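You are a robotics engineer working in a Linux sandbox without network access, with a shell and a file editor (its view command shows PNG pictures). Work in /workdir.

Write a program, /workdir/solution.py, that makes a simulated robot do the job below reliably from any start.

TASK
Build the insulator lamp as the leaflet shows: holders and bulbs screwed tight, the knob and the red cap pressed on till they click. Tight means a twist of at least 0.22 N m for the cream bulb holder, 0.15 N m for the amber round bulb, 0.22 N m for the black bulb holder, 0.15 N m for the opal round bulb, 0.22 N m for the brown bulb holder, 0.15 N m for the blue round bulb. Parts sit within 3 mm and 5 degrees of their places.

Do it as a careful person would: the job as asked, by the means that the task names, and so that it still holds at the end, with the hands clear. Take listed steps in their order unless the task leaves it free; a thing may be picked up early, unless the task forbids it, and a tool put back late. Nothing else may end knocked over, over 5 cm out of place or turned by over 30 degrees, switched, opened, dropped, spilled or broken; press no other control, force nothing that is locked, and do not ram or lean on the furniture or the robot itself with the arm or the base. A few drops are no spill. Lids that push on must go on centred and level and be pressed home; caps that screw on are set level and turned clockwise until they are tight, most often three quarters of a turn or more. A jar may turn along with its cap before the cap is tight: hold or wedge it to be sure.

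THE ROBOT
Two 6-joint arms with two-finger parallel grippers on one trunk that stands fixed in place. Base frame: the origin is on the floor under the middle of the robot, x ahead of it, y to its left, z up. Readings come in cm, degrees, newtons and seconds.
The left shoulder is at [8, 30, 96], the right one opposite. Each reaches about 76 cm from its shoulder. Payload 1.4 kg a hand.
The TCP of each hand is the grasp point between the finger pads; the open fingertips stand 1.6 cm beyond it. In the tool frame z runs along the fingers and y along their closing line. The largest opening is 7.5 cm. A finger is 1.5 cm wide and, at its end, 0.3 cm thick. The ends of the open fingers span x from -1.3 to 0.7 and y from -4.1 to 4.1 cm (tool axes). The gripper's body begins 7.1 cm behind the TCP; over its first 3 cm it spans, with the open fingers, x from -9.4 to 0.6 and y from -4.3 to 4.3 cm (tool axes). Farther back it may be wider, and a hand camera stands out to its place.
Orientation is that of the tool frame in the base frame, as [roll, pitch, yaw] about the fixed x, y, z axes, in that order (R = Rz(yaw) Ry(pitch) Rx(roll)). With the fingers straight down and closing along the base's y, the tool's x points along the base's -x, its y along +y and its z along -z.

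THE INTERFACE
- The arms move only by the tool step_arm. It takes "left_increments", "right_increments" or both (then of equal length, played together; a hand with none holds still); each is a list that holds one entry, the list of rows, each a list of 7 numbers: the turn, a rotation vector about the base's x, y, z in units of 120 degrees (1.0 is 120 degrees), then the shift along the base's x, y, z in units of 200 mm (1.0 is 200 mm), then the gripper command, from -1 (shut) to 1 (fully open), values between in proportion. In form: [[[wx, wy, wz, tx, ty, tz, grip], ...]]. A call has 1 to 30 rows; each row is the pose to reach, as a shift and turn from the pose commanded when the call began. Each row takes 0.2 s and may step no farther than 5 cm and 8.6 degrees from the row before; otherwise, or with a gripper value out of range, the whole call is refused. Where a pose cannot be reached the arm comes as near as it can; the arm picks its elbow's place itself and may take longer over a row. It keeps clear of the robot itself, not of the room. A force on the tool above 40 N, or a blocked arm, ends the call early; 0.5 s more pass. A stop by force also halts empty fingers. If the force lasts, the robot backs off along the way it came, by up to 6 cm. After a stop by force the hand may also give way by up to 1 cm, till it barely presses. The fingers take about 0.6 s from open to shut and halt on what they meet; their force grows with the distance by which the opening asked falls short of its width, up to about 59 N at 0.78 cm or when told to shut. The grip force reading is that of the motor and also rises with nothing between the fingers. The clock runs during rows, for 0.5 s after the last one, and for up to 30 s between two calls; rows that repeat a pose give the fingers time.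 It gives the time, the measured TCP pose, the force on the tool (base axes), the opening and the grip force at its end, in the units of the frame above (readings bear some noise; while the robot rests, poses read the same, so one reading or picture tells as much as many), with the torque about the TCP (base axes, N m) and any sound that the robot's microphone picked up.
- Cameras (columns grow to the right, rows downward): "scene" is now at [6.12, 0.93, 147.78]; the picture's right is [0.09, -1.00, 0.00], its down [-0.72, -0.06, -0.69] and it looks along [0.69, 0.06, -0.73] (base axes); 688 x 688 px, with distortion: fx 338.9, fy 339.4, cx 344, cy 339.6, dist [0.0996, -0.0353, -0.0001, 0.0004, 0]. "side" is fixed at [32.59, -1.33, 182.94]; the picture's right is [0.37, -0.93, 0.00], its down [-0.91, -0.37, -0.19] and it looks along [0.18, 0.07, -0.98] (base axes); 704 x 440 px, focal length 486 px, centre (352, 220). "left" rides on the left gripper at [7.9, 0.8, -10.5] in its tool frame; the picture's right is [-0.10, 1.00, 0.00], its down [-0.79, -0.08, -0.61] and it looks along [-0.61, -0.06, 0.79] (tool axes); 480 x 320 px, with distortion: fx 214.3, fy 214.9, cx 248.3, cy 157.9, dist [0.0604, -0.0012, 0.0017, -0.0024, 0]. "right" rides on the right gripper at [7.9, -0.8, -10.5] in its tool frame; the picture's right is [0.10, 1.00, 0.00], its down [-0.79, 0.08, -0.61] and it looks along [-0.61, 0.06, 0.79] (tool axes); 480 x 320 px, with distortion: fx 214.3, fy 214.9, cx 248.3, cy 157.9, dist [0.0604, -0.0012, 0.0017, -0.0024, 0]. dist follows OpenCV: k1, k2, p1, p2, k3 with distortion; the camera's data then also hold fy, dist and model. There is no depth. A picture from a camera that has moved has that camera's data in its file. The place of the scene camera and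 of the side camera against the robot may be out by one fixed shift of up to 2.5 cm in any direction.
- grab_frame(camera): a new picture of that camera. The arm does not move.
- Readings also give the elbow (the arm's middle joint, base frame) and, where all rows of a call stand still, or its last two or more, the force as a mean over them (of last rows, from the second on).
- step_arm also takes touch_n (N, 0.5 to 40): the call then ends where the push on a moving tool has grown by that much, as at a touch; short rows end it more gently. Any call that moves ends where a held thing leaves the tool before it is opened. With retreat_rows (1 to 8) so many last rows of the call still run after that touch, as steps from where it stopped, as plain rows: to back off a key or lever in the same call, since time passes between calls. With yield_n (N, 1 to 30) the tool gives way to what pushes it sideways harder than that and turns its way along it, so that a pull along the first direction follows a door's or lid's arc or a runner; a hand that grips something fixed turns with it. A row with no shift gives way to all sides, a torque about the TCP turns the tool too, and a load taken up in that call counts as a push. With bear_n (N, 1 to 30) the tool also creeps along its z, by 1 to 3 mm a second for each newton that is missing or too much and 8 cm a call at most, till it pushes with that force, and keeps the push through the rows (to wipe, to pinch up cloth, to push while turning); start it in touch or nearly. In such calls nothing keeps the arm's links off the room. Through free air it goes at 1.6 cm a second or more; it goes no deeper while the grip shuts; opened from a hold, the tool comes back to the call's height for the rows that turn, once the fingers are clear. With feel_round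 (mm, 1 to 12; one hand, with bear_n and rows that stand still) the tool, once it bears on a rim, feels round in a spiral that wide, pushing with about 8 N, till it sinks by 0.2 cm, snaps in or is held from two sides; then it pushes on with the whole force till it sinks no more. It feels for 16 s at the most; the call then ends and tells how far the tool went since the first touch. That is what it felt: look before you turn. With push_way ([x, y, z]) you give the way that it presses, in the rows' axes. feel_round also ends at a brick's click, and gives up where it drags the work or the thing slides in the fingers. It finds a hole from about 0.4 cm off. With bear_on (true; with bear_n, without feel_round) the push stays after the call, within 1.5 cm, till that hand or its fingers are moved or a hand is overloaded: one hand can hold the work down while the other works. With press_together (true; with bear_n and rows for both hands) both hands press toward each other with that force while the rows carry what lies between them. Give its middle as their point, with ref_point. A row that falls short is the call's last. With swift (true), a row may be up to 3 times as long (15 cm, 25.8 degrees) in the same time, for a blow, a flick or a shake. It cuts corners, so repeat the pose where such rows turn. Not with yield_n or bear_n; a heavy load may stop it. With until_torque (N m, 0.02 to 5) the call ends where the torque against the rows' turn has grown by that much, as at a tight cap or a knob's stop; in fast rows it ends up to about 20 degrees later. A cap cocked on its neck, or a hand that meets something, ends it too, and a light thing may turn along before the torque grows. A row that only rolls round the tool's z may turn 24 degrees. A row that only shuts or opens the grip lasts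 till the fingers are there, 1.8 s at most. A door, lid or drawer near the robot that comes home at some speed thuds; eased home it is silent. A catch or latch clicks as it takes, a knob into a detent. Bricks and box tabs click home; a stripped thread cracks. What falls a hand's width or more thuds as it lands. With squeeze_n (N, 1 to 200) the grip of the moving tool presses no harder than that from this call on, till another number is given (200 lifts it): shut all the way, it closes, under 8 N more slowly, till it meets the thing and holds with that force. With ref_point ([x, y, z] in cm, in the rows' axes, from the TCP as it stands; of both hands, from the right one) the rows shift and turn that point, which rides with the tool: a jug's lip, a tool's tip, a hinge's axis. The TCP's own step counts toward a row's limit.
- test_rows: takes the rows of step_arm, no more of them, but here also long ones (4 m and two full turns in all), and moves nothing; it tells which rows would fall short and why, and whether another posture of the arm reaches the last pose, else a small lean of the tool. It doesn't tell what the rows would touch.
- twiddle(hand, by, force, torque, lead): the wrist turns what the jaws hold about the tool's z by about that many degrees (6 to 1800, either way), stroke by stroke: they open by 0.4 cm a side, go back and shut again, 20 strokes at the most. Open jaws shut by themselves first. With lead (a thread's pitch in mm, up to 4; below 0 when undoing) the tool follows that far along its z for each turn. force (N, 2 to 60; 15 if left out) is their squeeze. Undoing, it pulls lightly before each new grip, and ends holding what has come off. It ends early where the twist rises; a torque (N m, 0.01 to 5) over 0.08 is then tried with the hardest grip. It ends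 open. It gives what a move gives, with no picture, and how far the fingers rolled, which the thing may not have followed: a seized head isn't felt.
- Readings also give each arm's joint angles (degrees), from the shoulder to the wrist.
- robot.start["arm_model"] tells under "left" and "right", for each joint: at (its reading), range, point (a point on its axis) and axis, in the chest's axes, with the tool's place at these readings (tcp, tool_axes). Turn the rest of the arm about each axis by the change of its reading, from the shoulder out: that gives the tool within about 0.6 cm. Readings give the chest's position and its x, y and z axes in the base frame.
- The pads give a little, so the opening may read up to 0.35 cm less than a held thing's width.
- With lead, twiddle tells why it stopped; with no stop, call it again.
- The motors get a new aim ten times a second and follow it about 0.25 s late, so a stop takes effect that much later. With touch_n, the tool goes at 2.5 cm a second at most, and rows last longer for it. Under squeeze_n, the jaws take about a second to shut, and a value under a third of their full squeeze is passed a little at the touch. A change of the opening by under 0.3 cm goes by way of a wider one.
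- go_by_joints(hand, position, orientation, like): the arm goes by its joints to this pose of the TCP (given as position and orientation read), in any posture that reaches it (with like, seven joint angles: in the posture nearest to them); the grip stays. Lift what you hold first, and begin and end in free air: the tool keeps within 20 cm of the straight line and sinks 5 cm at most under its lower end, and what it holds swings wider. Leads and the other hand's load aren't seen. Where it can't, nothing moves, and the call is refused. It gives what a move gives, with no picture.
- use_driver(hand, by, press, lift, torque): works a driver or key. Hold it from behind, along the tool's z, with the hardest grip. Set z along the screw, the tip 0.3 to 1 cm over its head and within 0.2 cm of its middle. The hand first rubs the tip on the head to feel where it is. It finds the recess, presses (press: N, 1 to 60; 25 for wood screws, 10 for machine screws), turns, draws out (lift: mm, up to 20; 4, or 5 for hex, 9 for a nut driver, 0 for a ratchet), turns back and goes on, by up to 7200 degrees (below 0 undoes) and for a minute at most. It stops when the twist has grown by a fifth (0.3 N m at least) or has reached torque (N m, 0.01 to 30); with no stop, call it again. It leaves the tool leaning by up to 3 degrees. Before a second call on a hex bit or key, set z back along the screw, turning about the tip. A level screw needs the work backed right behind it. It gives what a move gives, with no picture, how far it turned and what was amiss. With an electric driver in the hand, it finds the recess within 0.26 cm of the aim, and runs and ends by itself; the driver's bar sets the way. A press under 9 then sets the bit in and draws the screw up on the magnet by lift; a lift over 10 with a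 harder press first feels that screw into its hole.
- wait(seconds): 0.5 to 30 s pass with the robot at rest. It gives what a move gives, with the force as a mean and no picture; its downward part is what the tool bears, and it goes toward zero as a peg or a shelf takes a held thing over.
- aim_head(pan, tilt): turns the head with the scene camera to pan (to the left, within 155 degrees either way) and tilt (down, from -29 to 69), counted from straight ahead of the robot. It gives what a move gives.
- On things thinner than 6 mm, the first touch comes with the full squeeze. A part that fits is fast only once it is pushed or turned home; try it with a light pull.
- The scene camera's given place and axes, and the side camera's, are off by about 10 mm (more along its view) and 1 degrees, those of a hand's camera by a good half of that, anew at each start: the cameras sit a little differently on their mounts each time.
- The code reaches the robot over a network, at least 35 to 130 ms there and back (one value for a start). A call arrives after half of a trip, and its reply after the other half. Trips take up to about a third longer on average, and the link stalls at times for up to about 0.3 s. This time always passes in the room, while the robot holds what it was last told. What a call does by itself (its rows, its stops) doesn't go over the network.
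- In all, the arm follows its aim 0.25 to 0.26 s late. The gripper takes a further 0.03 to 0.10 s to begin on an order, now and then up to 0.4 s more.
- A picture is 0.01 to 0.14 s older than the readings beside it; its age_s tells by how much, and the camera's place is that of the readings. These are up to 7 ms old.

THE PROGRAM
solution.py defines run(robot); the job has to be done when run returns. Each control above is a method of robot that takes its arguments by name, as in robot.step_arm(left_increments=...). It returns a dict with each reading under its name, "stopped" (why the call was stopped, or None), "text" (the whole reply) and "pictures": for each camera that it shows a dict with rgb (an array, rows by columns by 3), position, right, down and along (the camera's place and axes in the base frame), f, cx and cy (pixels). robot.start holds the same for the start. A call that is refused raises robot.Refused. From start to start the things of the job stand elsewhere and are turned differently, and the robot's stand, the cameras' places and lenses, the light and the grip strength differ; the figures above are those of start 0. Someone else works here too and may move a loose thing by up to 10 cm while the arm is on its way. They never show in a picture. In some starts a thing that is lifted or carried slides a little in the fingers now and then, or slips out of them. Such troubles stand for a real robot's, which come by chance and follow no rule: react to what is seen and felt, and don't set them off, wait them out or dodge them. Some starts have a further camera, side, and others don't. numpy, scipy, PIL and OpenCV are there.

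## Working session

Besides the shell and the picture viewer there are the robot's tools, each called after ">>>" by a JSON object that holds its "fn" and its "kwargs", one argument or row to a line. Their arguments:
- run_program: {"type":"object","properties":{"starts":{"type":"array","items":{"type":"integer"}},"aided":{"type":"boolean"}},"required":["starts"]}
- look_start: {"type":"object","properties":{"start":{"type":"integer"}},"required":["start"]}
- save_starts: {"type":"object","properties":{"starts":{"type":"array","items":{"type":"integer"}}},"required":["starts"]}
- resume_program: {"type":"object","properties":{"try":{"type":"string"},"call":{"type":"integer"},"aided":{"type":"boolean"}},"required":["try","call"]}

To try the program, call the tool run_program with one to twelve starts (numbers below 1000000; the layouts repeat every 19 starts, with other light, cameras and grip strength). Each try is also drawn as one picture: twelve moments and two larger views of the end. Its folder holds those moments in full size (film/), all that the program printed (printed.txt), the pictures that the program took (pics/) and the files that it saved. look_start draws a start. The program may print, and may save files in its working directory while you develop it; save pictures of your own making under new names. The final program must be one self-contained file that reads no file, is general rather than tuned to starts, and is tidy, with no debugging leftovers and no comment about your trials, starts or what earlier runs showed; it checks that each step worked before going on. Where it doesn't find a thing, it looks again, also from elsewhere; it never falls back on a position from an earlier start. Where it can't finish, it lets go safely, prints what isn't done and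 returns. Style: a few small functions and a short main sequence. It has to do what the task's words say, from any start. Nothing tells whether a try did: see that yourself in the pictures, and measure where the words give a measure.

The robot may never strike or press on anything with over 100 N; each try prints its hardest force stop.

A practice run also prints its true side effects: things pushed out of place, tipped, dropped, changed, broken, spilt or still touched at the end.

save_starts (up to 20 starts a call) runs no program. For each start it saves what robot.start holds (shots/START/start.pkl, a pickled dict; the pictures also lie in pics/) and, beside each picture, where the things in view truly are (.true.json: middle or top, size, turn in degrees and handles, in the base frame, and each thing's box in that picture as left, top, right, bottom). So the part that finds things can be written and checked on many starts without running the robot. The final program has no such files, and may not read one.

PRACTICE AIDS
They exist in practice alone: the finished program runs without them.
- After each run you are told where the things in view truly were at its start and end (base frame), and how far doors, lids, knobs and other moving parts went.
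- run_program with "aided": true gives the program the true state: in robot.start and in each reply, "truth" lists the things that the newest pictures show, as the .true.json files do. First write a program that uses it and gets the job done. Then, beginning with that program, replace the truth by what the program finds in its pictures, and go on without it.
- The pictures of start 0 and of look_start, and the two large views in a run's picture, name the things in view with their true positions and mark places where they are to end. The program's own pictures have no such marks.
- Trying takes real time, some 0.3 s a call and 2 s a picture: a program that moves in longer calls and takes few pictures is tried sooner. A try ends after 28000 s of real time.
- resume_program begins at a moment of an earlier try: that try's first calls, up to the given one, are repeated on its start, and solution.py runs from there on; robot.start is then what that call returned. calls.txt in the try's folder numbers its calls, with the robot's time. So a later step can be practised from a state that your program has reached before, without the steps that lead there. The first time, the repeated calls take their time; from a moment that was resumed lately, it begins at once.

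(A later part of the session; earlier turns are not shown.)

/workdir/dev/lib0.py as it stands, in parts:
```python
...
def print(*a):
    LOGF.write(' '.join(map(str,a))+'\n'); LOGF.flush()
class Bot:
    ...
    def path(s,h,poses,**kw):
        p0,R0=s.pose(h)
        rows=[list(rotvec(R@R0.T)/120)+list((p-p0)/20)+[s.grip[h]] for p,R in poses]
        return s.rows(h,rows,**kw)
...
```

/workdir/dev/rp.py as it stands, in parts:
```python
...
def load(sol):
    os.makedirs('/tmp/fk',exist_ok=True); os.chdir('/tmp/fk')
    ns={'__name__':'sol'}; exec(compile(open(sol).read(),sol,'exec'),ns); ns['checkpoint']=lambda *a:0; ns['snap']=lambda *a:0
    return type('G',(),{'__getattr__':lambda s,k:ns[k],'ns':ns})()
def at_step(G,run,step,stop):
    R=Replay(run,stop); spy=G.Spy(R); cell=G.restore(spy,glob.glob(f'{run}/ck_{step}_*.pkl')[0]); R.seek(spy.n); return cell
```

View /tmp/s.png

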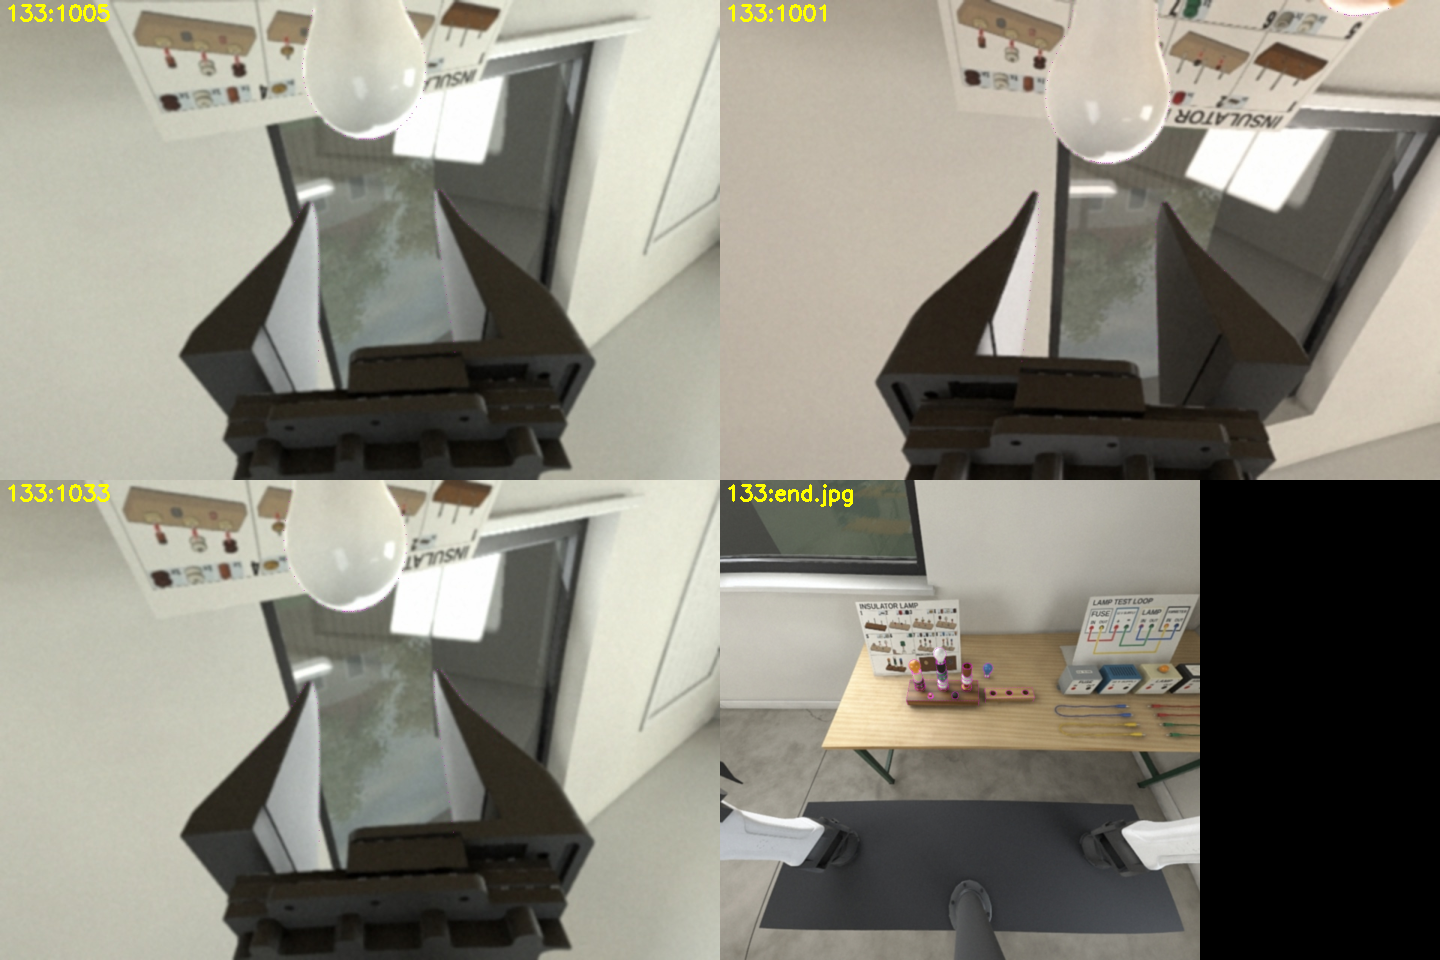

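```bash
cd /workdir && cat src/d_arm.py && cat > /tmp/a.py <<'E'
import sys; sys.path.insert(0,'/workdir/dev')
from rp import *
G=load('/workdir/runs/sol018.py')
import glob
for st in (133,138,148):
  run='/workdir/runs/018_start%d'%st
  for k in range(17):
    try: cell=at_step(G,run,k,10**9)
    except IndexError: continue
    print(st,k,[a.camera.table_colour for a in cell.arms],cell.head.table_colour)
E
python /tmp/a.py
```

```text
# ---------------------------------------------------------------- arms

SQUEEZE = 48
STIFFNESS = np.array([80, 80, 80, 40, 10, 10]) * DEG


class Arm:
    """One arm with its gripper and camera. Poses given to it are true poses of the tool."""

    def __init__(self, cell, side):
        self.cell, self.side = cell, side
        self.wrist = Wrist(cell.belief, side, self.read_pose())
        self.mount = inv(self.read_pose()) @ camera_pose(cell.reply["pictures"][side])
        self.camera = Camera(cell.belief, self.mount, [0.5] * 6, self.wrist)
        self.fingers = [Frame(cell.belief, pose(), parent=self.wrist, solids=[finger(sign)]) for sign in (1, -1)]
        self.opening, self.held, self.strain, self.shunned = 7.5, None, np.zeros(6), []
        self.refresh()

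    def reading(self, name):
        return np.array(self.cell.reply[f"{self.side}_{name}"])

    def read_pose(self):
        return pose(self.reading("position"), Rotation.from_euler("xyz", self.reading("orientation") * DEG).as_rotvec() / DEG)

    def refresh(self):
        self.wrist.read(self.read_pose())
        for frame, sign in zip(self.fingers, (1, -1)):
            frame.origin = pose(Y * sign * self.reading("width") / 2)

    def pose(self):
        return self.wrist.pose()

    def way_to(self, read):
        """The turn and shift from the present reading to another."""
        now = self.wrist.reading
        return np.r_[rotvec(read @ inv(now)), (read - now)[:3, 3]]

    def send(self, reads, firm=False, **options):
        """Steps through poses as the arm reads them; tells whether it stopped at a torque that was asked for.

        What the tool has fallen short since the strain was last cleared is made up, unless the poses are firm.
        """
        for first in range(0, len(reads), 30):
            ways = [self.way_to(T) - firm * self.strain for T in reads[first:first + 30]]
            rows = [[*(way / np.repeat([120, 20], 3)).tolist(), self.opening / 3.75 - 1] for way in ways]
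            stopped = self.cell.call("step_arm", **{f"{self.side}_increments": [rows]}, **options)
            self.strain = np.zeros(6) if stopped else (not firm) * self.strain + self.way_to(reads[first + len(ways) - 1])
            if self.held and self.reading("width") < self.held.shape.radius:
                part, self.held = self.held, None
                part.lose()
                raise Trouble(f"the {part.name} slipped out of the fingers")
            if stopped and "torque grew" not in stopped:
                raise Trouble(stopped)
            if stopped:
                return True
        return False

    def run(self, path, step=3.5, ease=0, **options):
        """Runs through a path of joint readings, at most step cm a row, and takes ease more rows to come to rest."""
        path = np.vstack([self.wrist.joints] + [eased(joints) for joints in path])
        fine = np.vstack([np.linspace(a, b, int(abs(b - a).max() / 2) + 1, endpoint=False) for a, b in zip(path, path[1:])] + [path[-1]])
        tools = [chain(self.side, joints)[-1] for joints in fine]
        cost = np.cumsum([0] + [max(norm((B - A)[:3, 3]) / step, norm(rotvec(B @ inv(A))) / min(7, 4 * step)) + 1e-6
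                                for A, B in zip(tools, tools[1:])])
        marks = np.r_[np.linspace(0, cost[-1], int(cost[-1]) + 2)[1:], [cost[-1]] * ease]
        if ease:
            marks = np.convolve(marks, np.ones(ease) / ease)[:len(marks)]
        rows = np.transpose([np.interp(marks, cost, angles) for angles in fine.T])
        return self.send([chain(self.side, joints)[-1] for joints in rows], **options)

    def follow(self, *poses, step=2):
        """Moves on straight lines through these poses."""
        poses = [self.pose(), *poses]
        fine = [between(A, B, share) for A, B in zip(poses, poses[1:])
                for share in np.linspace(0, 1, int(norm((B - A)[:3, 3]) / 1.5) + 2)[1:]]
        self.run([self.wrist.joints_for(T) for T in fine], step, ease=1)

    def settle(self, target, within, tries=2):
        """Takes up what the soft joints have left of a move; tells what is left then, in units of the tolerances."""
        for again in range(tries, -1, -1):
            miss = norm((target - self.pose())[:3, 3] / within)
            if miss < 1 or not again:
                return miss
            self.follow(target)

    def give(self, force, point):
        """How far the joints must be sent beyond their place for a point on the tool to push with this force."""
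        frames = self.wrist.frames
        return np.array([np.cross(point - F[:3, 3], force) @ F[:3, :3] @ axis / 100 for F, (_, axis) in zip(frames, LINKS)]) / STIFFNESS

    def relax(self, keep=0.0):
        """Takes the command back to where the tool is, so that it stops pushing."""
        now, (turn, shift) = self.wrist.reading, self.strain.reshape(2, 3)
        shares = np.linspace(1, keep, int(norm(self.strain) / 1.5) + 2)[1:]
        self.send([pose(shift * share) @ turned(now, now[:3, 3], turn * share) for share in shares], firm=True)
        self.strain[:] = 0

    def jaws(self, opening):
        self.opening = float(np.clip(opening, 0, 7.5))
        self.send([self.wrist.reading], squeeze_n=SQUEEZE)
        return self.reading("width")

    def look(self):
        """Takes a picture once the arm is at rest, and corrects the belief by the fingers and by all that stands still."""
        cell = self.cell
        for patience in (3, 2, 1, 0):
            saved, before = cell.belief.save(), self.pose()
            picture = cell.robot.grab_frame(camera=self.side)["pictures"][self.side]
            self.wrist.read(camera_pose(picture) @ inv(self.mount))
            if patience and norm((self.pose() - before)[:3, 3]) > 0.13:
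                log('  moving', (self.pose() - before)[:3, 3]) #D
                continue
            view = View(picture, self.camera, cell.things() + self.fingers, last_row=250)
            if not self.held:
                for frame in self.fingers:
                    view.track(frame, least=0.7)
            agreement = view.track_all([thing for thing in cell.things() if thing is not self.held])
            if agreement > 0.52 or patience < 2:
                break
            log('  unclear %.2f #%d' % (agreement, cell.robot.n), len(view.fits)) #D
            cell.belief.restore(saved)
            cell.call("wait", seconds=0.6)
        view.balance(CELLS[cell.bench.bare])
        return view
133 0 [array([166.19, 147.01, 106.75], dtype=float32), array([172.26, 144.62, 107.88], dtype=float32)] [166.4  146.45 110.5 ]
133 1 [array([148.4 , 130.03,  93.21], dtype=float32), array([172.26, 144.62, 107.88], dtype=float32)] [159.69 138.23 102.11]
133 2 [array([153.94, 134.99,  97.42], dtype=float32), array([172.26, 144.62, 107.88], dtype=float32)] [159.69 138.23 102.11]
133 3 [array([158.54, 139.31, 101.29], dtype=float32), array([172.26, 144.62, 107.88], dtype=float32)] [159.69 138.23 102.11]
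133 4 [array([151.05, 132.92,  95.13], dtype=float32), array([172.26, 144.62, 107.88], dtype=float32)] [159.69 138.23 102.11]
133 5 [array([160.31, 140.32, 100.57], dtype=float32), array([172.26, 144.62, 107.88], dtype=float32)] [156.31 136.74 101.23]
133 6 [array([149.04, 130.51,  93.3 ], dtype=float32), array([172.26, 144.62, 107.88], dtype=float32)] [156.31 136.74 101.23]
133 7 [array([147.97, 128.58,  92.62], dtype=float32), array([172.26, 144.62, 107.88], dtype=float32)] [156.31 136.74 101.23]
133 8 [array([147.97, 128.58,  92.62], dtype=float32), array([138.42, 115.57,  82.74], dtype=float32)] [156.31 136.74 101.23]
133 9 [array([148.75, 130.27,  92.64], dtype=float32), array([138.42, 115.57,  82.74], dtype=float32)] [156.31 136.74 101.23]
133 10 [array([146.48, 127.59,  90.3 ], dtype=float32), array([138.42, 115.57,  82.74], dtype=float32)] [156.31 136.74 101.23]
133 11 [array([152.72, 133.17,  94.72], dtype=float32), array([138.42, 115.57,  82.74], dtype=float32)] [156.31 136.74 101.23]
133 12 [array([231.02, 220.48, 187.77], dtype=float32), array([138.42, 115.57,  82.74], dtype=float32)] [156.31 136.74 101.23]
133 13 [array([144.53, 125.67,  89.39], dtype=float32), array([138.42, 115.57,  82.74], dtype=float32)] [156.31 136.74 101.23]
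133 14 [array([142.8 , 124.56,  88.56], dtype=float32), array([238.84, 217.  , 177.58], dtype=float32)] [160.99 140.25 103.76]
133 15 [array([238.31, 235.9 , 214.05], dtype=float32), array([141.14, 117.98,  83.41], dtype=float32)] [160.99 140.25 103.76]
138 0 [array([187.67, 159.63, 118.36], dtype=float32), array([192.73, 166.64, 130.37], dtype=float32)] [161.66 134.6  103.5 ]
138 1 [array([187.67, 159.63, 118.36], dtype=float32), array([253.67, 225.04, 176.18], dtype=float32)] [163.87 144.15 106.96]
138 2 [array([147.22, 122.32,  86.98], dtype=float32), array([253.67, 225.04, 176.18], dtype=float32)] [163.87 144.15 106.96]
138 3 [array([178.77, 153.48, 117.1 ], dtype=float32), array([253.67, 225.04, 176.18], dtype=float32)] [163.87 144.15 106.96]
138 4 [array([143.19, 118.5 ,  85.38], dtype=float32), array([216.42, 202.86, 171.38], dtype=float32)] [153.92 133.95  97.49]
138 5 [array([158.53, 131.3 ,  95.36], dtype=float32), array([216.42, 202.86, 171.38], dtype=float32)] [153.92 133.95  97.49]
138 6 [array([170.99, 143.28, 103.79], dtype=float32), array([216.42, 202.86, 171.38], dtype=float32)] [153.92 133.95  97.49]
138 7 [array([159.51, 133.2 ,  97.15], dtype=float32), array([216.42, 202.86, 171.38], dtype=float32)] [153.92 133.95  97.49]
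138 8 [array([159.51, 133.2 ,  97.15], dtype=float32), array([175.6, 150.3, 113.6], dtype=float32)] [153.92 133.95  97.49]
138 9 [array([154.88, 127.33,  91.51], dtype=float32), array([175.6, 150.3, 113.6], dtype=float32)] [153.92 133.95  97.49]
138 10 [array([148.01, 122.31,  88.94], dtype=float32), array([175.6, 150.3, 113.6], dtype=float32)] [153.92 133.95  97.49]
138 11 [array([127.32, 103.95,  73.94], dtype=float32), array([175.6, 150.3, 113.6], dtype=float32)] [153.92 133.95  97.49]
138 12 [array([254.02, 233.81, 186.49], dtype=float32), array([254.54, 243.6 , 199.13], dtype=float32)] [153.92 133.95  97.49]
138 13 [array([254.02, 233.81, 186.49], dtype=float32), array([254.16, 231.  , 185.86], dtype=float32)] [153.92 133.95  97.49]
138 14 [array([254.02, 233.81, 186.49], dtype=float32), array([253.28, 229.58, 184.74], dtype=float32)] [153.92 133.95  97.49]
138 15 [array([240.81, 213.66, 171.74], dtype=float32), array([232.03, 207.12, 165.82], dtype=float32)] [153.92 133.95  97.49]
138 16 [array([146.53, 121.35,  87.21], dtype=float32), array([240.  , 215.33, 179.23], dtype=float32)] [153.92 133.95  97.49]
148 0 [array([157.38, 135.64,  96.33], dtype=float32), array([191.71, 171.6 , 136.64], dtype=float32)] [164.6  144.15 108.96]
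148 1 [array([152.11, 130.37,  92.57], dtype=float32), array([191.71, 171.6 , 136.64], dtype=float32)] [164.6  144.15 108.96]
148 2 [array([152.11, 130.37,  92.57], dtype=float32), array([208.22, 184.51, 146.18], dtype=float32)] [164.6  144.15 108.96]
148 3 [array([146.74, 126.16,  90.75], dtype=float32), array([208.22, 184.51, 146.18], dtype=float32)] [164.6  144.15 108.96]
148 4 [array([146.74, 126.16,  90.75], dtype=float32), array([231.27, 213.48, 175.7 ], dtype=float32)] [164.6  144.15 108.96]
148 5 [array([138.9 , 117.71,  83.59], dtype=float32), array([231.27, 213.48, 175.7 ], dtype=float32)] [164.6  144.15 108.96]
148 6 [array([146.89, 127.03,  89.53], dtype=float32), array([231.27, 213.48, 175.7 ], dtype=float32)] [164.6  144.15 108.96]
148 7 [array([131.66, 112.33,  79.62], dtype=float32), array([231.27, 213.48, 175.7 ], dtype=float32)] [164.6  144.15 108.96]
148 8 [array([131.66, 112.33,  79.62], dtype=float32), array([167.9 , 151.33, 126.62], dtype=float32)] [164.6  144.15 108.96]
148 9 [array([136.31, 116.4 ,  82.64], dtype=float32), array([216.95, 197.06, 157.01], dtype=float32)] [175.93 160.33 124.16]
148 10 [array([139.84, 118.06,  83.01], dtype=float32), array([216.95, 197.06, 157.01], dtype=float32)] [175.93 160.33 124.16]
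148 11 [array([139.84, 118.06,  83.01], dtype=float32), array([236.46, 217.39, 176.8 ], dtype=float32)] [175.93 160.33 124.16]
148 12 [array([229.77, 210.56, 164.8 ], dtype=float32), array([236.46, 217.39, 176.8 ], dtype=float32)] [182.75 165.54 129.44]
148 13 [array([229.77, 210.56, 164.8 ], dtype=float32), array([254.56, 247.24, 207.98], dtype=float32)] [184.27 167.67 134.27]
148 14 [array([229.77, 210.56, 164.8 ], dtype=float32), array([253.52, 237.36, 199.2 ], dtype=float32)] [184.27 167.67 134.27]
148 15 [array([244.44, 221.69, 173.02], dtype=float32), array([227.96, 203.77, 164.05], dtype=float32)] [184.27 167.67 134.27]
148 16 [array([244.44, 221.69, 173.02], dtype=float32), array([248.43, 236.12, 196.75], dtype=float32)] [186.27 168.56 130.96]
```

```bash
cd /workdir && grep -v "^  missing\|^  found\|^  unsure\|^lookout" runs/018_start141/dbg.txt | cut -c1-230 | head -120
```

```text
  find base 0.00 0.81 [59.75 15.87] [0. 0. 0.]
  find rack 0.00 0.79 [ 59.35 -13.71] [0. 0. 0.]
[ 0.04 -0.24 -0.26  0.49 -1.65 -1.48] [ 0.06 -0.24 -0.29  0.06 -0.66 -3.33]
====== 0 Step(name='red cap', peg='switch', seat=0.05) real 99
CHECKPOINT 0 call 29 clock 67.4
  endangered green insulator [69.59 17.09 74.  ] inf
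  aside? green insulator 9.116702606278716 10
PICK green insulator left [69.59 17.09 74.  ] cost 9.12 tilt 40 yaw -25
  look #31 q 0.68 m 0.86 s 0.87 [69.57 17.17 74.  ] err[ 0.27  0.57 -0.01] tilt 0 z 74.0 base err[0.27 0.41] bb74 n3
TROUBLE there is too little room round the green insulator 
  endangered green insulator [69.59 17.17 74.  ] inf
  aside? green insulator 11.389346088851381 10
  shift? [-2.83  2.83  0.  ] 6.966711207756535
PICK red cap left [41.65 -0.47 74.  ] cost 1.14 tilt 30 yaw -40
  look #38 q 0.98 m 0.99 s 1.00 [41.7  -0.47 74.  ]  bb81 n10
  at [-0.05  0.01  0.12] 0.97 e91 #44 t110 F[ 0.9 -0.5  0.2] T[0.05 0.03 0.  ] w2.99 g0.1
  held #47 q 0.97/0.97 moved [ 0.05 -0.    0.05] [-0.02 -0.26] axis [0.39 0.11]  bb83 n7
FIT Step(name='red cap', peg='switch', seat=0.05) cost 5.06 tilt 30 yaw -20
  held #49 q 0.95/0.95 moved [0.01 0.   0.  ] [-0.02 -0.68] axis [-1.9   0.64]  bb70 n6
  held #51 q 0.95/0.95 moved [ 0.01 -0.   -0.  ] [-0.01 -0.44] axis [-0.15  0.52]  bb66 n5
  lined up [-0.08 -0.02 -0.05] #52 t119 F[ 2.2 -0.2 -0.1] T[ 0.    0.07 -0.02] w1.68 g52.9
   probe -0.15 0
    sink [ 0.08 -0.1   0.2 ] out 0.25 r 0.2 [-0.6 -0.1  0.8] [-0.69 -0.22]
  held #54 q 0.98/0.98 moved [ 0.01 -0.   -0.  ] [ 0.   -0.08] axis [-0.87 -0.17]  bb57 n5
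    press [ 0.03 -0.12  0.14] [-0.23 -0.3 ] [ 0.15  3.41  0.48 -1.27  0.45 -1.22] #55 t124 F[ 0.7 -0.5  3.6] T[-0.02  0.01  0.01] w1.68 g53.3
    press [0.04 0.   0.08] [ 0.16 -0.18] [ 0.43  4.82  0.46 -1.92  0.52 -2.17] #56 t126 F[-1.5 -0.3  5.7] T[ 0.   -0.04  0.01] w1.68 g52.7
   #57 > heard: snap
    press [ 0.01 -0.05 -0.11] [ 0.11 -0.07] [ 0.79  6.38  0.55 -2.52  0.67 -2.99] #57 t127 F[-1.7 -0.1  8.3] T[ 0.   -0.07 -0.01] w1.68 g53.2
    relaxed #58 t129 F[ 0.5 -0.6  2.8] T[-0.05  0.02 -0.05] w1.68 g52.7
  look #62 q 0.92 m 0.92 s 0.90 [-3.73  5.19  4.39]  bb73 rc92 n8
====== 1 Step(name='black knob', peg='dimmer', seat=0.15) real 215
CHECKPOINT 1 call 62 clock 132.1
  endangered green insulator [69.68 17.01 74.  ] inf
  aside? green insulator 14.506741836520693 10
  shift? [-2.83  2.83  0.  ] 6.954510948020381
SHIFT [-2.83  2.83  0.  ] left cost 0.30 tilt 35 yaw -15 4.433867331559201 [58.37 15.34 74.  ]
   drag [0. 0. 0.] [ 0.01 -0.14  0.19] [-0.08 -0.28 -0.1 ] #70 t150 F[ 4.5 -0.7 -5.5] T[-0.11  0.21  0.  ] w0.96 g52.5
   drag [-0.89  0.95  0.  ] [-0.11  0.16  0.31] [-0.57 -2.15 -0.54] #71 t150 F[ 9.  -3.7 -7.2] T[0.11 0.36 0.01] w0.96 g53.3
   drag [-1.81  1.87  0.  ] [-0.38  0.25  0.45] [-0.81 -3.6  -1.55] #72 t151 F[10.3 -6.1 -8.2] T[0.51 0.14 0.07] w0.96 g53.1
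   drag [-2.7   2.82  0.  ] [-1.48  1.    0.35] [-0.92 -3.54 -2.7 ] #73 t152 F[10.4 -6.  -9. ] T[0.38 0.14 0.01] w0.96 g52.9
   drag [-3.45  3.87  0.  ] [-2.27  1.74  0.12] [-1.44 -3.57 -3.16] #74 t153 F[ 6.  -5.5 -8.9] T[ 0.25 -0.22 -0.08] w0.96 g52.5
   drag [-3.84  4.67  0.  ] [-2.68  2.01  0.1 ] [-1.62 -3.5  -3.78] #75 t154 F[  8.   -7.8 -10.1] T[ 0.56 -0.08  0.  ] w0.96 g52.6
   drag [-3.94  5.27  0.  ] [-3.04  2.28  0.17] [-1.73 -3.23 -4.49] #76 t155 F[  8.8  -7.3 -11.1] T[ 0.62 -0.13  0.  ] w0.96 g53.5
   drag [-3.79  5.69  0.  ] [-3.05  2.34  0.04] [-1.95 -3.03 -5.07] #77 t155 F[  4.2  -8.8 -10.5] T[ 0.58 -0.33 -0.02] w0.96 g53.0
   drag [-3.63  6.06  0.  ] [-3.17  2.52  0.09] [-2.03 -2.66 -5.99] #78 t156 F[ 3.6 -9.3 -9. ] T[ 0.72 -0.32 -0.07] w0.96 g52.7
   drag [-3.39  6.31  0.  ] [-3.26  2.65  0.02] [-1.89 -2.16 -6.59] #79 t157 F[ 1.  -7.6 -6.5] T[ 0.72 -0.25  0.02] w0.96 g52.4
   drag [-3.08  6.47  0.  ] [-3.36  2.77  0.06] [-1.81 -1.64 -7.05] #80 t158 F[ 0.4 -8.6 -9.1] T[ 0.73 -0.4  -0.15] w0.96 g53.2
   drag [-2.71  6.55  0.  ] [-3.35  2.8   0.04] [-1.81 -0.9  -7.22] #81 t159 F[-2.2 -8.2 -8.9] T[ 0.76 -0.51 -0.12] w0.99 g52.8
   drag [-2.34  6.6   0.  ] [-3.33  2.77  0.1 ] [-1.8  -0.36 -7.43] #82 t159 F[-2.3 -7.2 -7.7] T[ 0.69 -0.56 -0.21] w0.99 g53.3
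   drag [-1.98  6.67  0.  ] [-3.32  2.81  0.08] [-1.76  0.27 -7.74] #83 t160 F[-2.6 -7.9 -7.4] T[ 0.73 -0.54 -0.18] w0.99 g53.1
   drag [-1.63  6.72  0.  ] [-3.31  2.82  0.05] [-1.64  1.07 -7.64] #84 t161 F[-6.3 -7.5 -6.8] T[ 0.81 -0.65 -0.17] w0.99 g53.2
   drag [-1.29  6.75  0.  ] [-3.29  2.81  0.09] [-1.68  1.73 -7.91] #85 t162 F[-6.3 -6.9 -5.2] T[ 0.84 -0.68 -0.21] w0.99 g52.5
   drag [-0.97  6.8   0.  ] [-3.21  2.82  0.13] [-1.67  2.25 -7.91] #86 t163 F[-6.5 -7.9 -4.5] T[ 0.88 -0.65 -0.2 ] w0.99 g53.6
   base now [55.   17.54 74.  ] [ 0.   -0.   -3.46] err[ 0.4   0.34 -4.97] tilt 0 z 74.0 base err[0.4  0.34]
  aside? green insulator 5.439452017802774 12
PICK green insulator left [69.73 16.96 74.  ] cost 5.44 tilt 40 yaw -22
  look #93 q 0.70 m 0.92 s 0.92 [69.76 16.99 74.  ] err[ 0.46  0.39 -0.01] tilt 0 z 74.0 base err[0.42 0.32]  n2
  at [0.1  0.07 0.06] 0.71 e27 #97 t186 F[ 0.2  0.2 -0.1] T[-0.02  0.01 -0.01] w5.57 g0.0
  held #100 q 0.83/0.83 moved [-0.03  0.    0.02] [0.05 0.05] axis [ 1.99 -0.43] err[0.47 0.45 0.01] tilt 2 z 78.2 base err[0.41 0.33]  n1
SET DOWN green insulator [38.  0. 74.] [0. 0. 1.] cost 0.02 0 True tilt 40 yaw -40
  held #102 q 0.78/0.78 moved [-0.02  0.01  0.  ] [0.22 0.23] axis [-0.93 -0.33] err[0.53 0.19 0.02] tilt 1 z 81.0 base err[0.45 0.3 ] bb86 n8
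  held #104 q 0.81/0.81 moved [-0.01 -0.    0.  ] [-0.04  0.25] axis [-0.1 -0.5] err[0.53 0.14 0.03] tilt 1 z 77.4 base err[0.45 0.28] bb85 n9
  down [38.14 -0.28 74.05] [-0.01  0.01  1.  ] [ 0.13  0.03 -0.03 -0.02 -0.01 -0.15] #108 t202 F[-0.5  0.3  1.8] T[0.05 0.08 0.03] w4.32 g52.8
  look #112 q 0.70 m 0.90 s 0.97 [38.16 -0.15 74.  ] err[ 0.56  0.15 -0.  ] tilt 0 z 74.0 base err[0.46 0.28] bb81 n10
SHIFT [ 3.32 -2.14  0.  ] left cost 0.15 tilt 35 yaw -13 4.433867331559201 [55.06 17.48 74.  ]
   drag [0. 0. 0.] [ 0.06 -0.18  0.24] [ 0.   -0.3  -0.24] #122 t219 F[ 5.3 -1.3 -5.7] T[0.06 0.33 0.02] w0.96 g52.9
   drag [ 1.11 -0.67  0.  ] [ 0.03 -0.23  0.12] [0.59 2.12 0.11] #123 t220 F[-6.7  2.1 -3.2] T[-0.16 -0.27  0.03] w0.96 g52.9
   drag [ 2.24 -1.33  0.  ] [ 0.08 -0.27  0.13] [1.29 4.39 0.67] #124 t221 F[-8.5  5.2 -1.6] T[-0.24 -0.26  0.09] w0.96 g52.9
   drag [ 3.36 -1.98  0.  ] [ 0.13 -0.34  0.18] [2.   7.16 1.58] #125 t221 F[-11.5   5.9   0.4] T[-0.4  -0.12  0.08] w0.96 g52.4
   drag [ 4.49 -2.62  0.  ] [ 0.2  -0.41  0.19] [2.69 9.64 2.23] #126 t222 F[-13.    7.6   3. ] T[-0.54 -0.03  0.17] w0.96 g53.0
   drag [ 5.63 -3.25  0.  ] [ 0.32 -0.46  0.19] [ 3.51 12.6   2.46] #127 t223 F[-16.3   8.4   4. ] T[-0.62 -0.01  0.16] w0.96 g53.5
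   drag [ 6.76 -3.89  0.  ] [ 0.61 -0.49  0.2 ] [ 4.3  14.66  2.6 ] #128 t224 F[-17.6   9.8   4. ] T[-0.65  0.2   0.1 ] w0.96 g52.6
   drag [ 7.87 -4.57  0.  ] [ 1.02 -0.58  0.17] [ 5.   16.33  2.72] #129 t225 F[-18.3  10.6   7.1] T[-0.78  0.3   0.1 ] w0.96 g53.3
   drag [ 8.94 -5.3   0.  ] [ 1.72 -0.69  0.15] [ 5.8  17.26  2.98] #130 t225 F[-18.4  10.3  -0.1] T[-0.9   0.09  0.03] w0.99 g52.7
   drag [ 9.9  -6.18  0.  ] [ 2.79 -0.89  0.16] [ 6.68 17.65  3.12] #131 t226 F[-15.4   9.8   7.4] T[-0.76  0.39  0.01] w0.99 g53.3
   drag [10.3  -7.07  0.  ] [ 3.65 -1.21  0.14] [ 6.73 16.72  3.28] #132 t227 F[-14.8  11.8   6.8] T[-0.89  0.55 -0.09] w1.01 g52.6
   drag [10.09 -7.75  0.  ] [ 4.32 -1.57  0.2 ] [ 6.43 15.16  3.26] #133 t228 F[-14.6  12.2   6.2] T[-0.84  0.68 -0.19] w1.01 g52.6
   drag [ 9.42 -8.17  0.  ] [ 5.13 -1.97  0.31] [ 5.84 13.06  3.71] #134 t229 F[-3.2 11.2  5.6] T[-1.37  0.85 -0.1 ] w1.01 g53.1
   drag [ 8.18 -8.31  0.  ] [ 6.81 -3.12  0.36] [4.02 5.51 5.29] #135 t230 F[1.1 9.  1.4] T[-1.25  0.71 -0.02] w0.96 g52.9
   drag [ 6.93 -7.97  0.  ] [ 6.84 -3.14  0.44] [3.4  3.   5.65] #136 t230 F[ 6.   7.2 -0.5] T[-0.98  0.63 -0.04] w0.96 g53.0
   drag [ 5.67 -7.62  0.  ] [ 6.81 -3.09  0.47] [ 2.72 -0.1   5.97] #137 t231 F[ 8.3  6.1 -3. ] T[-0.65  0.3  -0.06] w0.96 g53.1
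   drag [ 4.42 -7.29  0.  ] [ 6.72 -3.1   0.44] [ 2.16 -2.73  6.09] #138 t232 F[ 9.6  6.  -5.4] T[-0.52  0.22 -0.05] w0.96 g53.1
   drag [ 3.16 -6.94  0.  ] [ 6.25 -3.3   0.5 ] [ 1.66 -4.46  6.07] #139 t233 F[11.   4.8 -6.5] T[-0.44  0.2   0.  ] w0.96 g53.0
   drag [ 1.95 -6.47  0.  ] [ 5.   -3.69  0.47] [ 1.5  -4.66  5.31] #140 t234 F[11.2  2.3 -9.3] T[-0.28 -0.06  0.05] w0.96 g53.3
   drag [ 1.   -5.59  0.  ] [ 3.65 -3.92  0.45] [ 0.78 -4.39  3.78] #141 t234 F[10.2  0.3 -9.3] T[-0.05 -0.02  0.02] w0.96 g53.1
   drag [ 0.79 -4.37  0.  ] [ 3.43 -3.71  0.59] [ 0.07 -5.12  3.03] #142 t235 F[11.4 -0.5 -9.6] T[-0.09 -0.08  0.09] w0.93 g53.1
   drag [ 0.74 -3.29  0.  ] [ 3.22 -3.49  0.79] [-0.93 -5.05  1.8 ] #143 t236 F[10.7 -2.  -9.5] T[-0.15  0.08 -0.02] w0.93 g53.2
   drag [ 0.84 -2.37  0.  ] [ 3.1  -3.24  0.84] [-1.52 -4.99  1.08] #144 t237 F[ 7.9 -3.  -9.8] T[-0.08 -0.09  0.05] w0.93 g53.3
   drag [ 1.02 -1.62  0.  ] [ 3.09 -3.    0.84] [-1.99 -4.74  0.22] #145 t238 F[ 8.1 -4.2 -9. ] T[ 0.04 -0.05  0.08] w0.93 g53.3
   drag [ 1.21 -1.04  0.  ] [ 3.1  -2.94  0.86] [-2.33 -4.62 -0.72] #146 t238 F[ 6.8 -4.2 -9.5] T[ 0.11 -0.13  0.01] w0.93 g53.3
  find base 0.29 0.38 [83.43 16.4 ] [58.7  14.17 74.  ]
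   base now [58.7  14.17 74.  ] [ 0.   -0.   -3.56] err[ 1.   -0.23 -4.97] tilt 0 z 74.0 base err[ 1.   -0.23]
PICK black knob left [44.41 20.04 74.  ] cost 0.93 tilt 30 yaw -10
  look #153 q 0.97 m 0.99 s 1.00 [44.37 19.98 74.  ]  rc43 bb32 n12
  at [ 0.05 -0.03 -0.02] 0.95 e113 #157 t262 F[-0.5 -0.9 -0.1] T[0.01 0.01 0.02] w3.83 g0.2
  held #160 q 0.93/0.93 moved [-0.01  0.   -0.04] [ 0.07 -0.1 ] axis [ 0.28 -0.12]  rc7 bb28 n12
FIT Step(name='black knob', peg='dimmer', seat=0.15) cost 1.49 tilt 30 yaw -23
  held #162 q 0.94/0.94 moved [-0.02  0.   -0.  ] [0.02 0.72] axis [0.03 0.14]  bb29 rc30 n8
TROUBLE the base is not where it was 
SET DOWN black knob [38.  8. 74.] [0. 0. 1.] cost 0.84 0 False tilt 30 yaw -35
  held #166 q 0.94/0.94 moved [-0.  0.  0.] [-0.02 -0.11] axis [-0.48  0.2 ]  bb43 rc19 n9
  held #168 q 0.94/0.94 moved [-0. -0.  0.] [0.01 0.05] axis [-0.09 -0.  ]  bb43 n9
  down [38.23  7.71 74.04] [-0.01  0.01  1.  ] [ 0.18  0.25 -0.   -0.11  0.07 -0.14] #172 t285 F[-0.3 -0.4  3.3] T[ 0.05  0.12 -0.01] w2.46 g53.0
  look #176 q 0.95 m 0.99 s 1.00 [38.22  7.76 74.  ]  bb48 rc0 n10
  find base 0.29 0.40 [57.56 14.68] [58.25 14.29 74.  ]
PICK black knob left [38.21  7.76 74.  ] cost 0.87 tilt 30 yaw -35
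  look #180 q 0.89 m 0.93 s 1.00 [38.21  7.75 74.  ]  bb40 rc1 n12
  drop brown holder [45.95  5.79 74.  ]
TROUBLE the brown holder is not where it was 
  find base 0.29 0.37 [83.43 16.37] [58.25 14.29 74.  ]
PICK black knob right [38.2   7.75 74.  ] cost 1.13 tilt 40 yaw 65
  look #187 q 0.93 m 0.68 s 1.00 [38.29  7.81 74.  ]  rc32 bb25 n11
  at [ 0.08 -0.03  0.09] 0.94 e95 #193 t342 F[ 1.4  0.8 -0.8] T[0.02 0.03 0.02] w3.8 g0.0
  held #196 q 0.90/0.90 moved [-0.    0.    0.01] [0.09 0.44] axis [0.88 0.65]  rc31 bb23 n9
FIT Step(name='black knob', peg='dimmer', seat=0.15) cost 2.15 tilt 40 yaw 42
  held #198 q 0.82/0.82 moved [-0.02 -0.    0.  ] [0.07 0.32] axis [-0.09 -0.73]  bb12 rc59 n7
TROUBLE the base is not where it was 
SET DOWN black knob [38.  8. 74.] [0. 0. 1.] cost 1.57 0 False tilt 41 yaw 65
  held #202 q 0.84/0.84 moved [ 0.01  0.   -0.  ] [ 0.04 -0.02] axis [-0.43  0.72]  rc69 bb20 n9
  held #204 q 0.90/0.90 moved [-0.  0. -0.] [0.04 0.06] axis [0.23 0.31]  rc75 bb25 n9
```

```bash
cd /workdir && grep -n -A32 "^def shift_base" src_016/h_hand.py; for s in 43 50 51; do grep -A14 "^SHIFT" runs/016_start$s/dbg.txt | cut -c1-200 | head -16; done
```

```text
160:def shift_base(cell, shift):
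161-    """Takes the base by its long rod and carries it a little way, barely off the table."""
162-    base, rod, room, opening = cell.base, pose(PEGS["long rod"].at), Room(cell), 4.5
163-    holds = [(best_hold(room, arm, opening, base.pose() @ rod, grip), extra) for arm in cell.arms for grip, extra in grips("rod", range(0, 60, 5))]
164-    (cost, arm, grip), _ = min(holds, key=lambda each: each[0].cost + each[1])
165-    log('SHIFT', shift, arm.side, 'cost %.2f' % cost, tilt_yaw(base.pose() @ rod @ grip), grip[2, 3], base.foot()) #D
166-    if cost == np.inf:
167-        return
168-    arm.opening = opening
169-    travel(arm, raised(base.pose() @ rod @ grip, HOVER + 3))
170-    see_base(arm, arm.look())
171-    come_down(arm, base.pose() @ rod @ grip)
172-    arm.look()
173-    arm.settle(base.pose() @ rod @ grip, 0.15)
174-    if abs(arm.jaws(0) - 2 * PEGS["long rod"].radius) > 0.5:
175-        raise Trouble("the fingers did not shut on the long rod")
176-    start, cell.shifted = arm.pose(), True
177-    for way in (0.8 * Z, 0.8 * Z, shift / 2 + 0.8 * Z, shift + 0.8 * Z, shift):
178-        arm.follow(pose(way) @ start, step=0.5)
179-        log('   carry', (arm.pose() - start)[:3, 3], rotvec(arm.pose() @ inv(start)), arm.strain, state(arm)) #D
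180-    arm.relax()
181-    base.origin = pose((arm.pose() - start)[:3, 3] * [1, 1, 0]) @ base.origin
182-    base.loosen(sliding(base.pose(), 0.7, 4))
183-    log('   relaxed', (arm.pose() - start)[:3, 3], state(arm)) #D
184-    arm.jaws(opening)
185-    arm.follow(raised(arm.pose(), HOVER + 3))
186-    see_base(arm, arm.look())
187-    log('   base now', base.foot(), rotvec(base.pose()), tr(cell, base)) #D
188-
189-
190-# ---------------------------------------------------------------- fitting parts
191-
192-# How far above its seat a part stops until it is pressed or screwed.
SHIFT [-2.97  2.97  0.  ] left cost 0.10 tilt 35 yaw -26 4.433867331559201 [53.53  4.99 74.  ]
   carry [ 0.02 -0.01  0.07] [0.   0.01 0.  ] [-1.38 -0.47 -0.54  0.49  0.11  1.3 ] #40 t91 F[ 2.5 -1.6 -2.8] T[-0.07  0.08 -0.06] w0.93 g44.5
   carry [ 0.02 -0.03  0.08] [0.   0.01 0.  ] [-1.38 -0.46 -0.54  0.47  0.14  2.01] #41 t92 F[ 3.3  0.  -6.2] T[-0.07  0.03 -0.06] w0.93 g44.8
   carry [-0.73  0.74  0.08] [-0.46 -1.06 -0.75] [-0.87  0.68  0.26 -0.34  0.9   2.73] #42 t94 F[ 7.5 -4.  -9.6] T[-0.03  0.11 -0.03] w0.93 g43.9
   carry [-3.7   2.91  0.08] [ 0.39  1.57 -0.22] [-1.28 -0.89  0.46  0.4   0.94  3.39] #43 t96 F[  5.9  -5.4 -11.9] T[0.31 0.01 0.05] w0.93 g44.7
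   carry [-3.67  2.92  0.08] [ 0.36  1.48 -0.31] [-1.65 -2.37  0.75  1.1   0.97  3.27] #44 t97 F[  4.4  -5.  -10.8] T[ 0.27 -0.26  0.08] w0.93 g44.5
   relaxed [-3.85  2.63  0.03] #45 t99 F[0.2 1.4 1.6] T[-0.17  0.06 -0.11] w0.93 g44.5
TROUBLE the base is not where it was 
PICK red cap left [34.71 -4.2  74.  ] cost 0.91 tilt 10 yaw -50
  look #54 q 0.96 m 0.74 s 1.00 [34.66 -4.17 74.  ]  bb48 n9
  at [0.06 0.05 0.09] 0.91 #60 t135 F[-0.4  0.6  0.2] T[-0.03 -0.02  0.  ] w3.02 g0.0
  held #63 q 0.94/0.94 moved [ 0.02 -0.   -0.02] [-0.02 -0.24] axis [ 0.05 -0.01]  bb48 n8
FIT Step(name='red cap', peg='switch', seat=0.05) cost 3.77 tilt 10 yaw 30
  held #65 q 0.83/0.83 moved [ 0.01 -0.    0.  ] [-0.02 -0.19] axis [-1.32  0.55]  bb37 n8
TROUBLE the base is not where it was 
SHIFT [-1.09  4.06  0.  ] left cost 0.19 tilt 35 yaw -25 4.433867331559201 [57.96  5.12 74.  ]
  moving [-0.03  0.02 -0.28]
  moving [-0.1   0.02 -0.38]
  moving [-0.08  0.02 -0.28]
TROUBLE the base is not where it was 
  endangered black holder [72.74 -0.72 74.  ] inf
  aside? black holder inf 10
  shift? [-1.09  4.06  0.  ] 3.582033708368138
SHIFT [-1.09  4.06  0.  ] left cost 0.19 tilt 35 yaw -25 4.433867331559201 [57.97  5.13 74.  ]
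  unclear 0.14 #165 6
   carry [ 0.01 -0.03  0.02] [-0.07  0.25 -0.01] [ 0.74  1.6  -0.39 -0.51  0.28 -0.73] #175 t324 F[ 0.2  1.  -2.3] T[-0.21 -0.03 -0.06] w0.93 g52.3
   carry [ 0.01 -0.01  0.05] [-0.07  0.25 -0.01] [ 0.82  1.36 -0.39 -0.52  0.29  0.01] #176 t325 F[ 2.6 -1.1 -4.1] T[-0.08  0.13 -0.04] w0.93 g51.9
   carry [-0.04  0.26  0.08] [-1.04 -1.71 -1.96] [ 1.93  3.07  1.57 -1.05  2.06  0.76] #177 t327 F[ 8.1 -6.8 -7.6] T[ 0.25  0.18 -0.02] w0.93 g52.2
   carry [-1.78  2.26  0.11] [-0.42  0.3  -3.85] [ 2.51  2.73  5.42 -0.36  3.84  1.44] #178 t329 F[  4.4 -10.3  -8.6] T[ 0.73 -0.16 -0.03] w0.93 g52.3
   carry [-2.09  3.19  0.12] [-0.47  1.82 -2.03] [3.07 0.87 7.38 0.66 4.69 1.28] #179 t330 F[  0.8 -10.5  -7.7] T[ 0.69 -0.64 -0.24] w0.96 g52.2
   relaxed [-2.24  2.87  0.2 ] #180 t333 F[ 5.1 -2.  -3.2] T[ 0.32  0.02 -0.03] w0.93 g51.9
```

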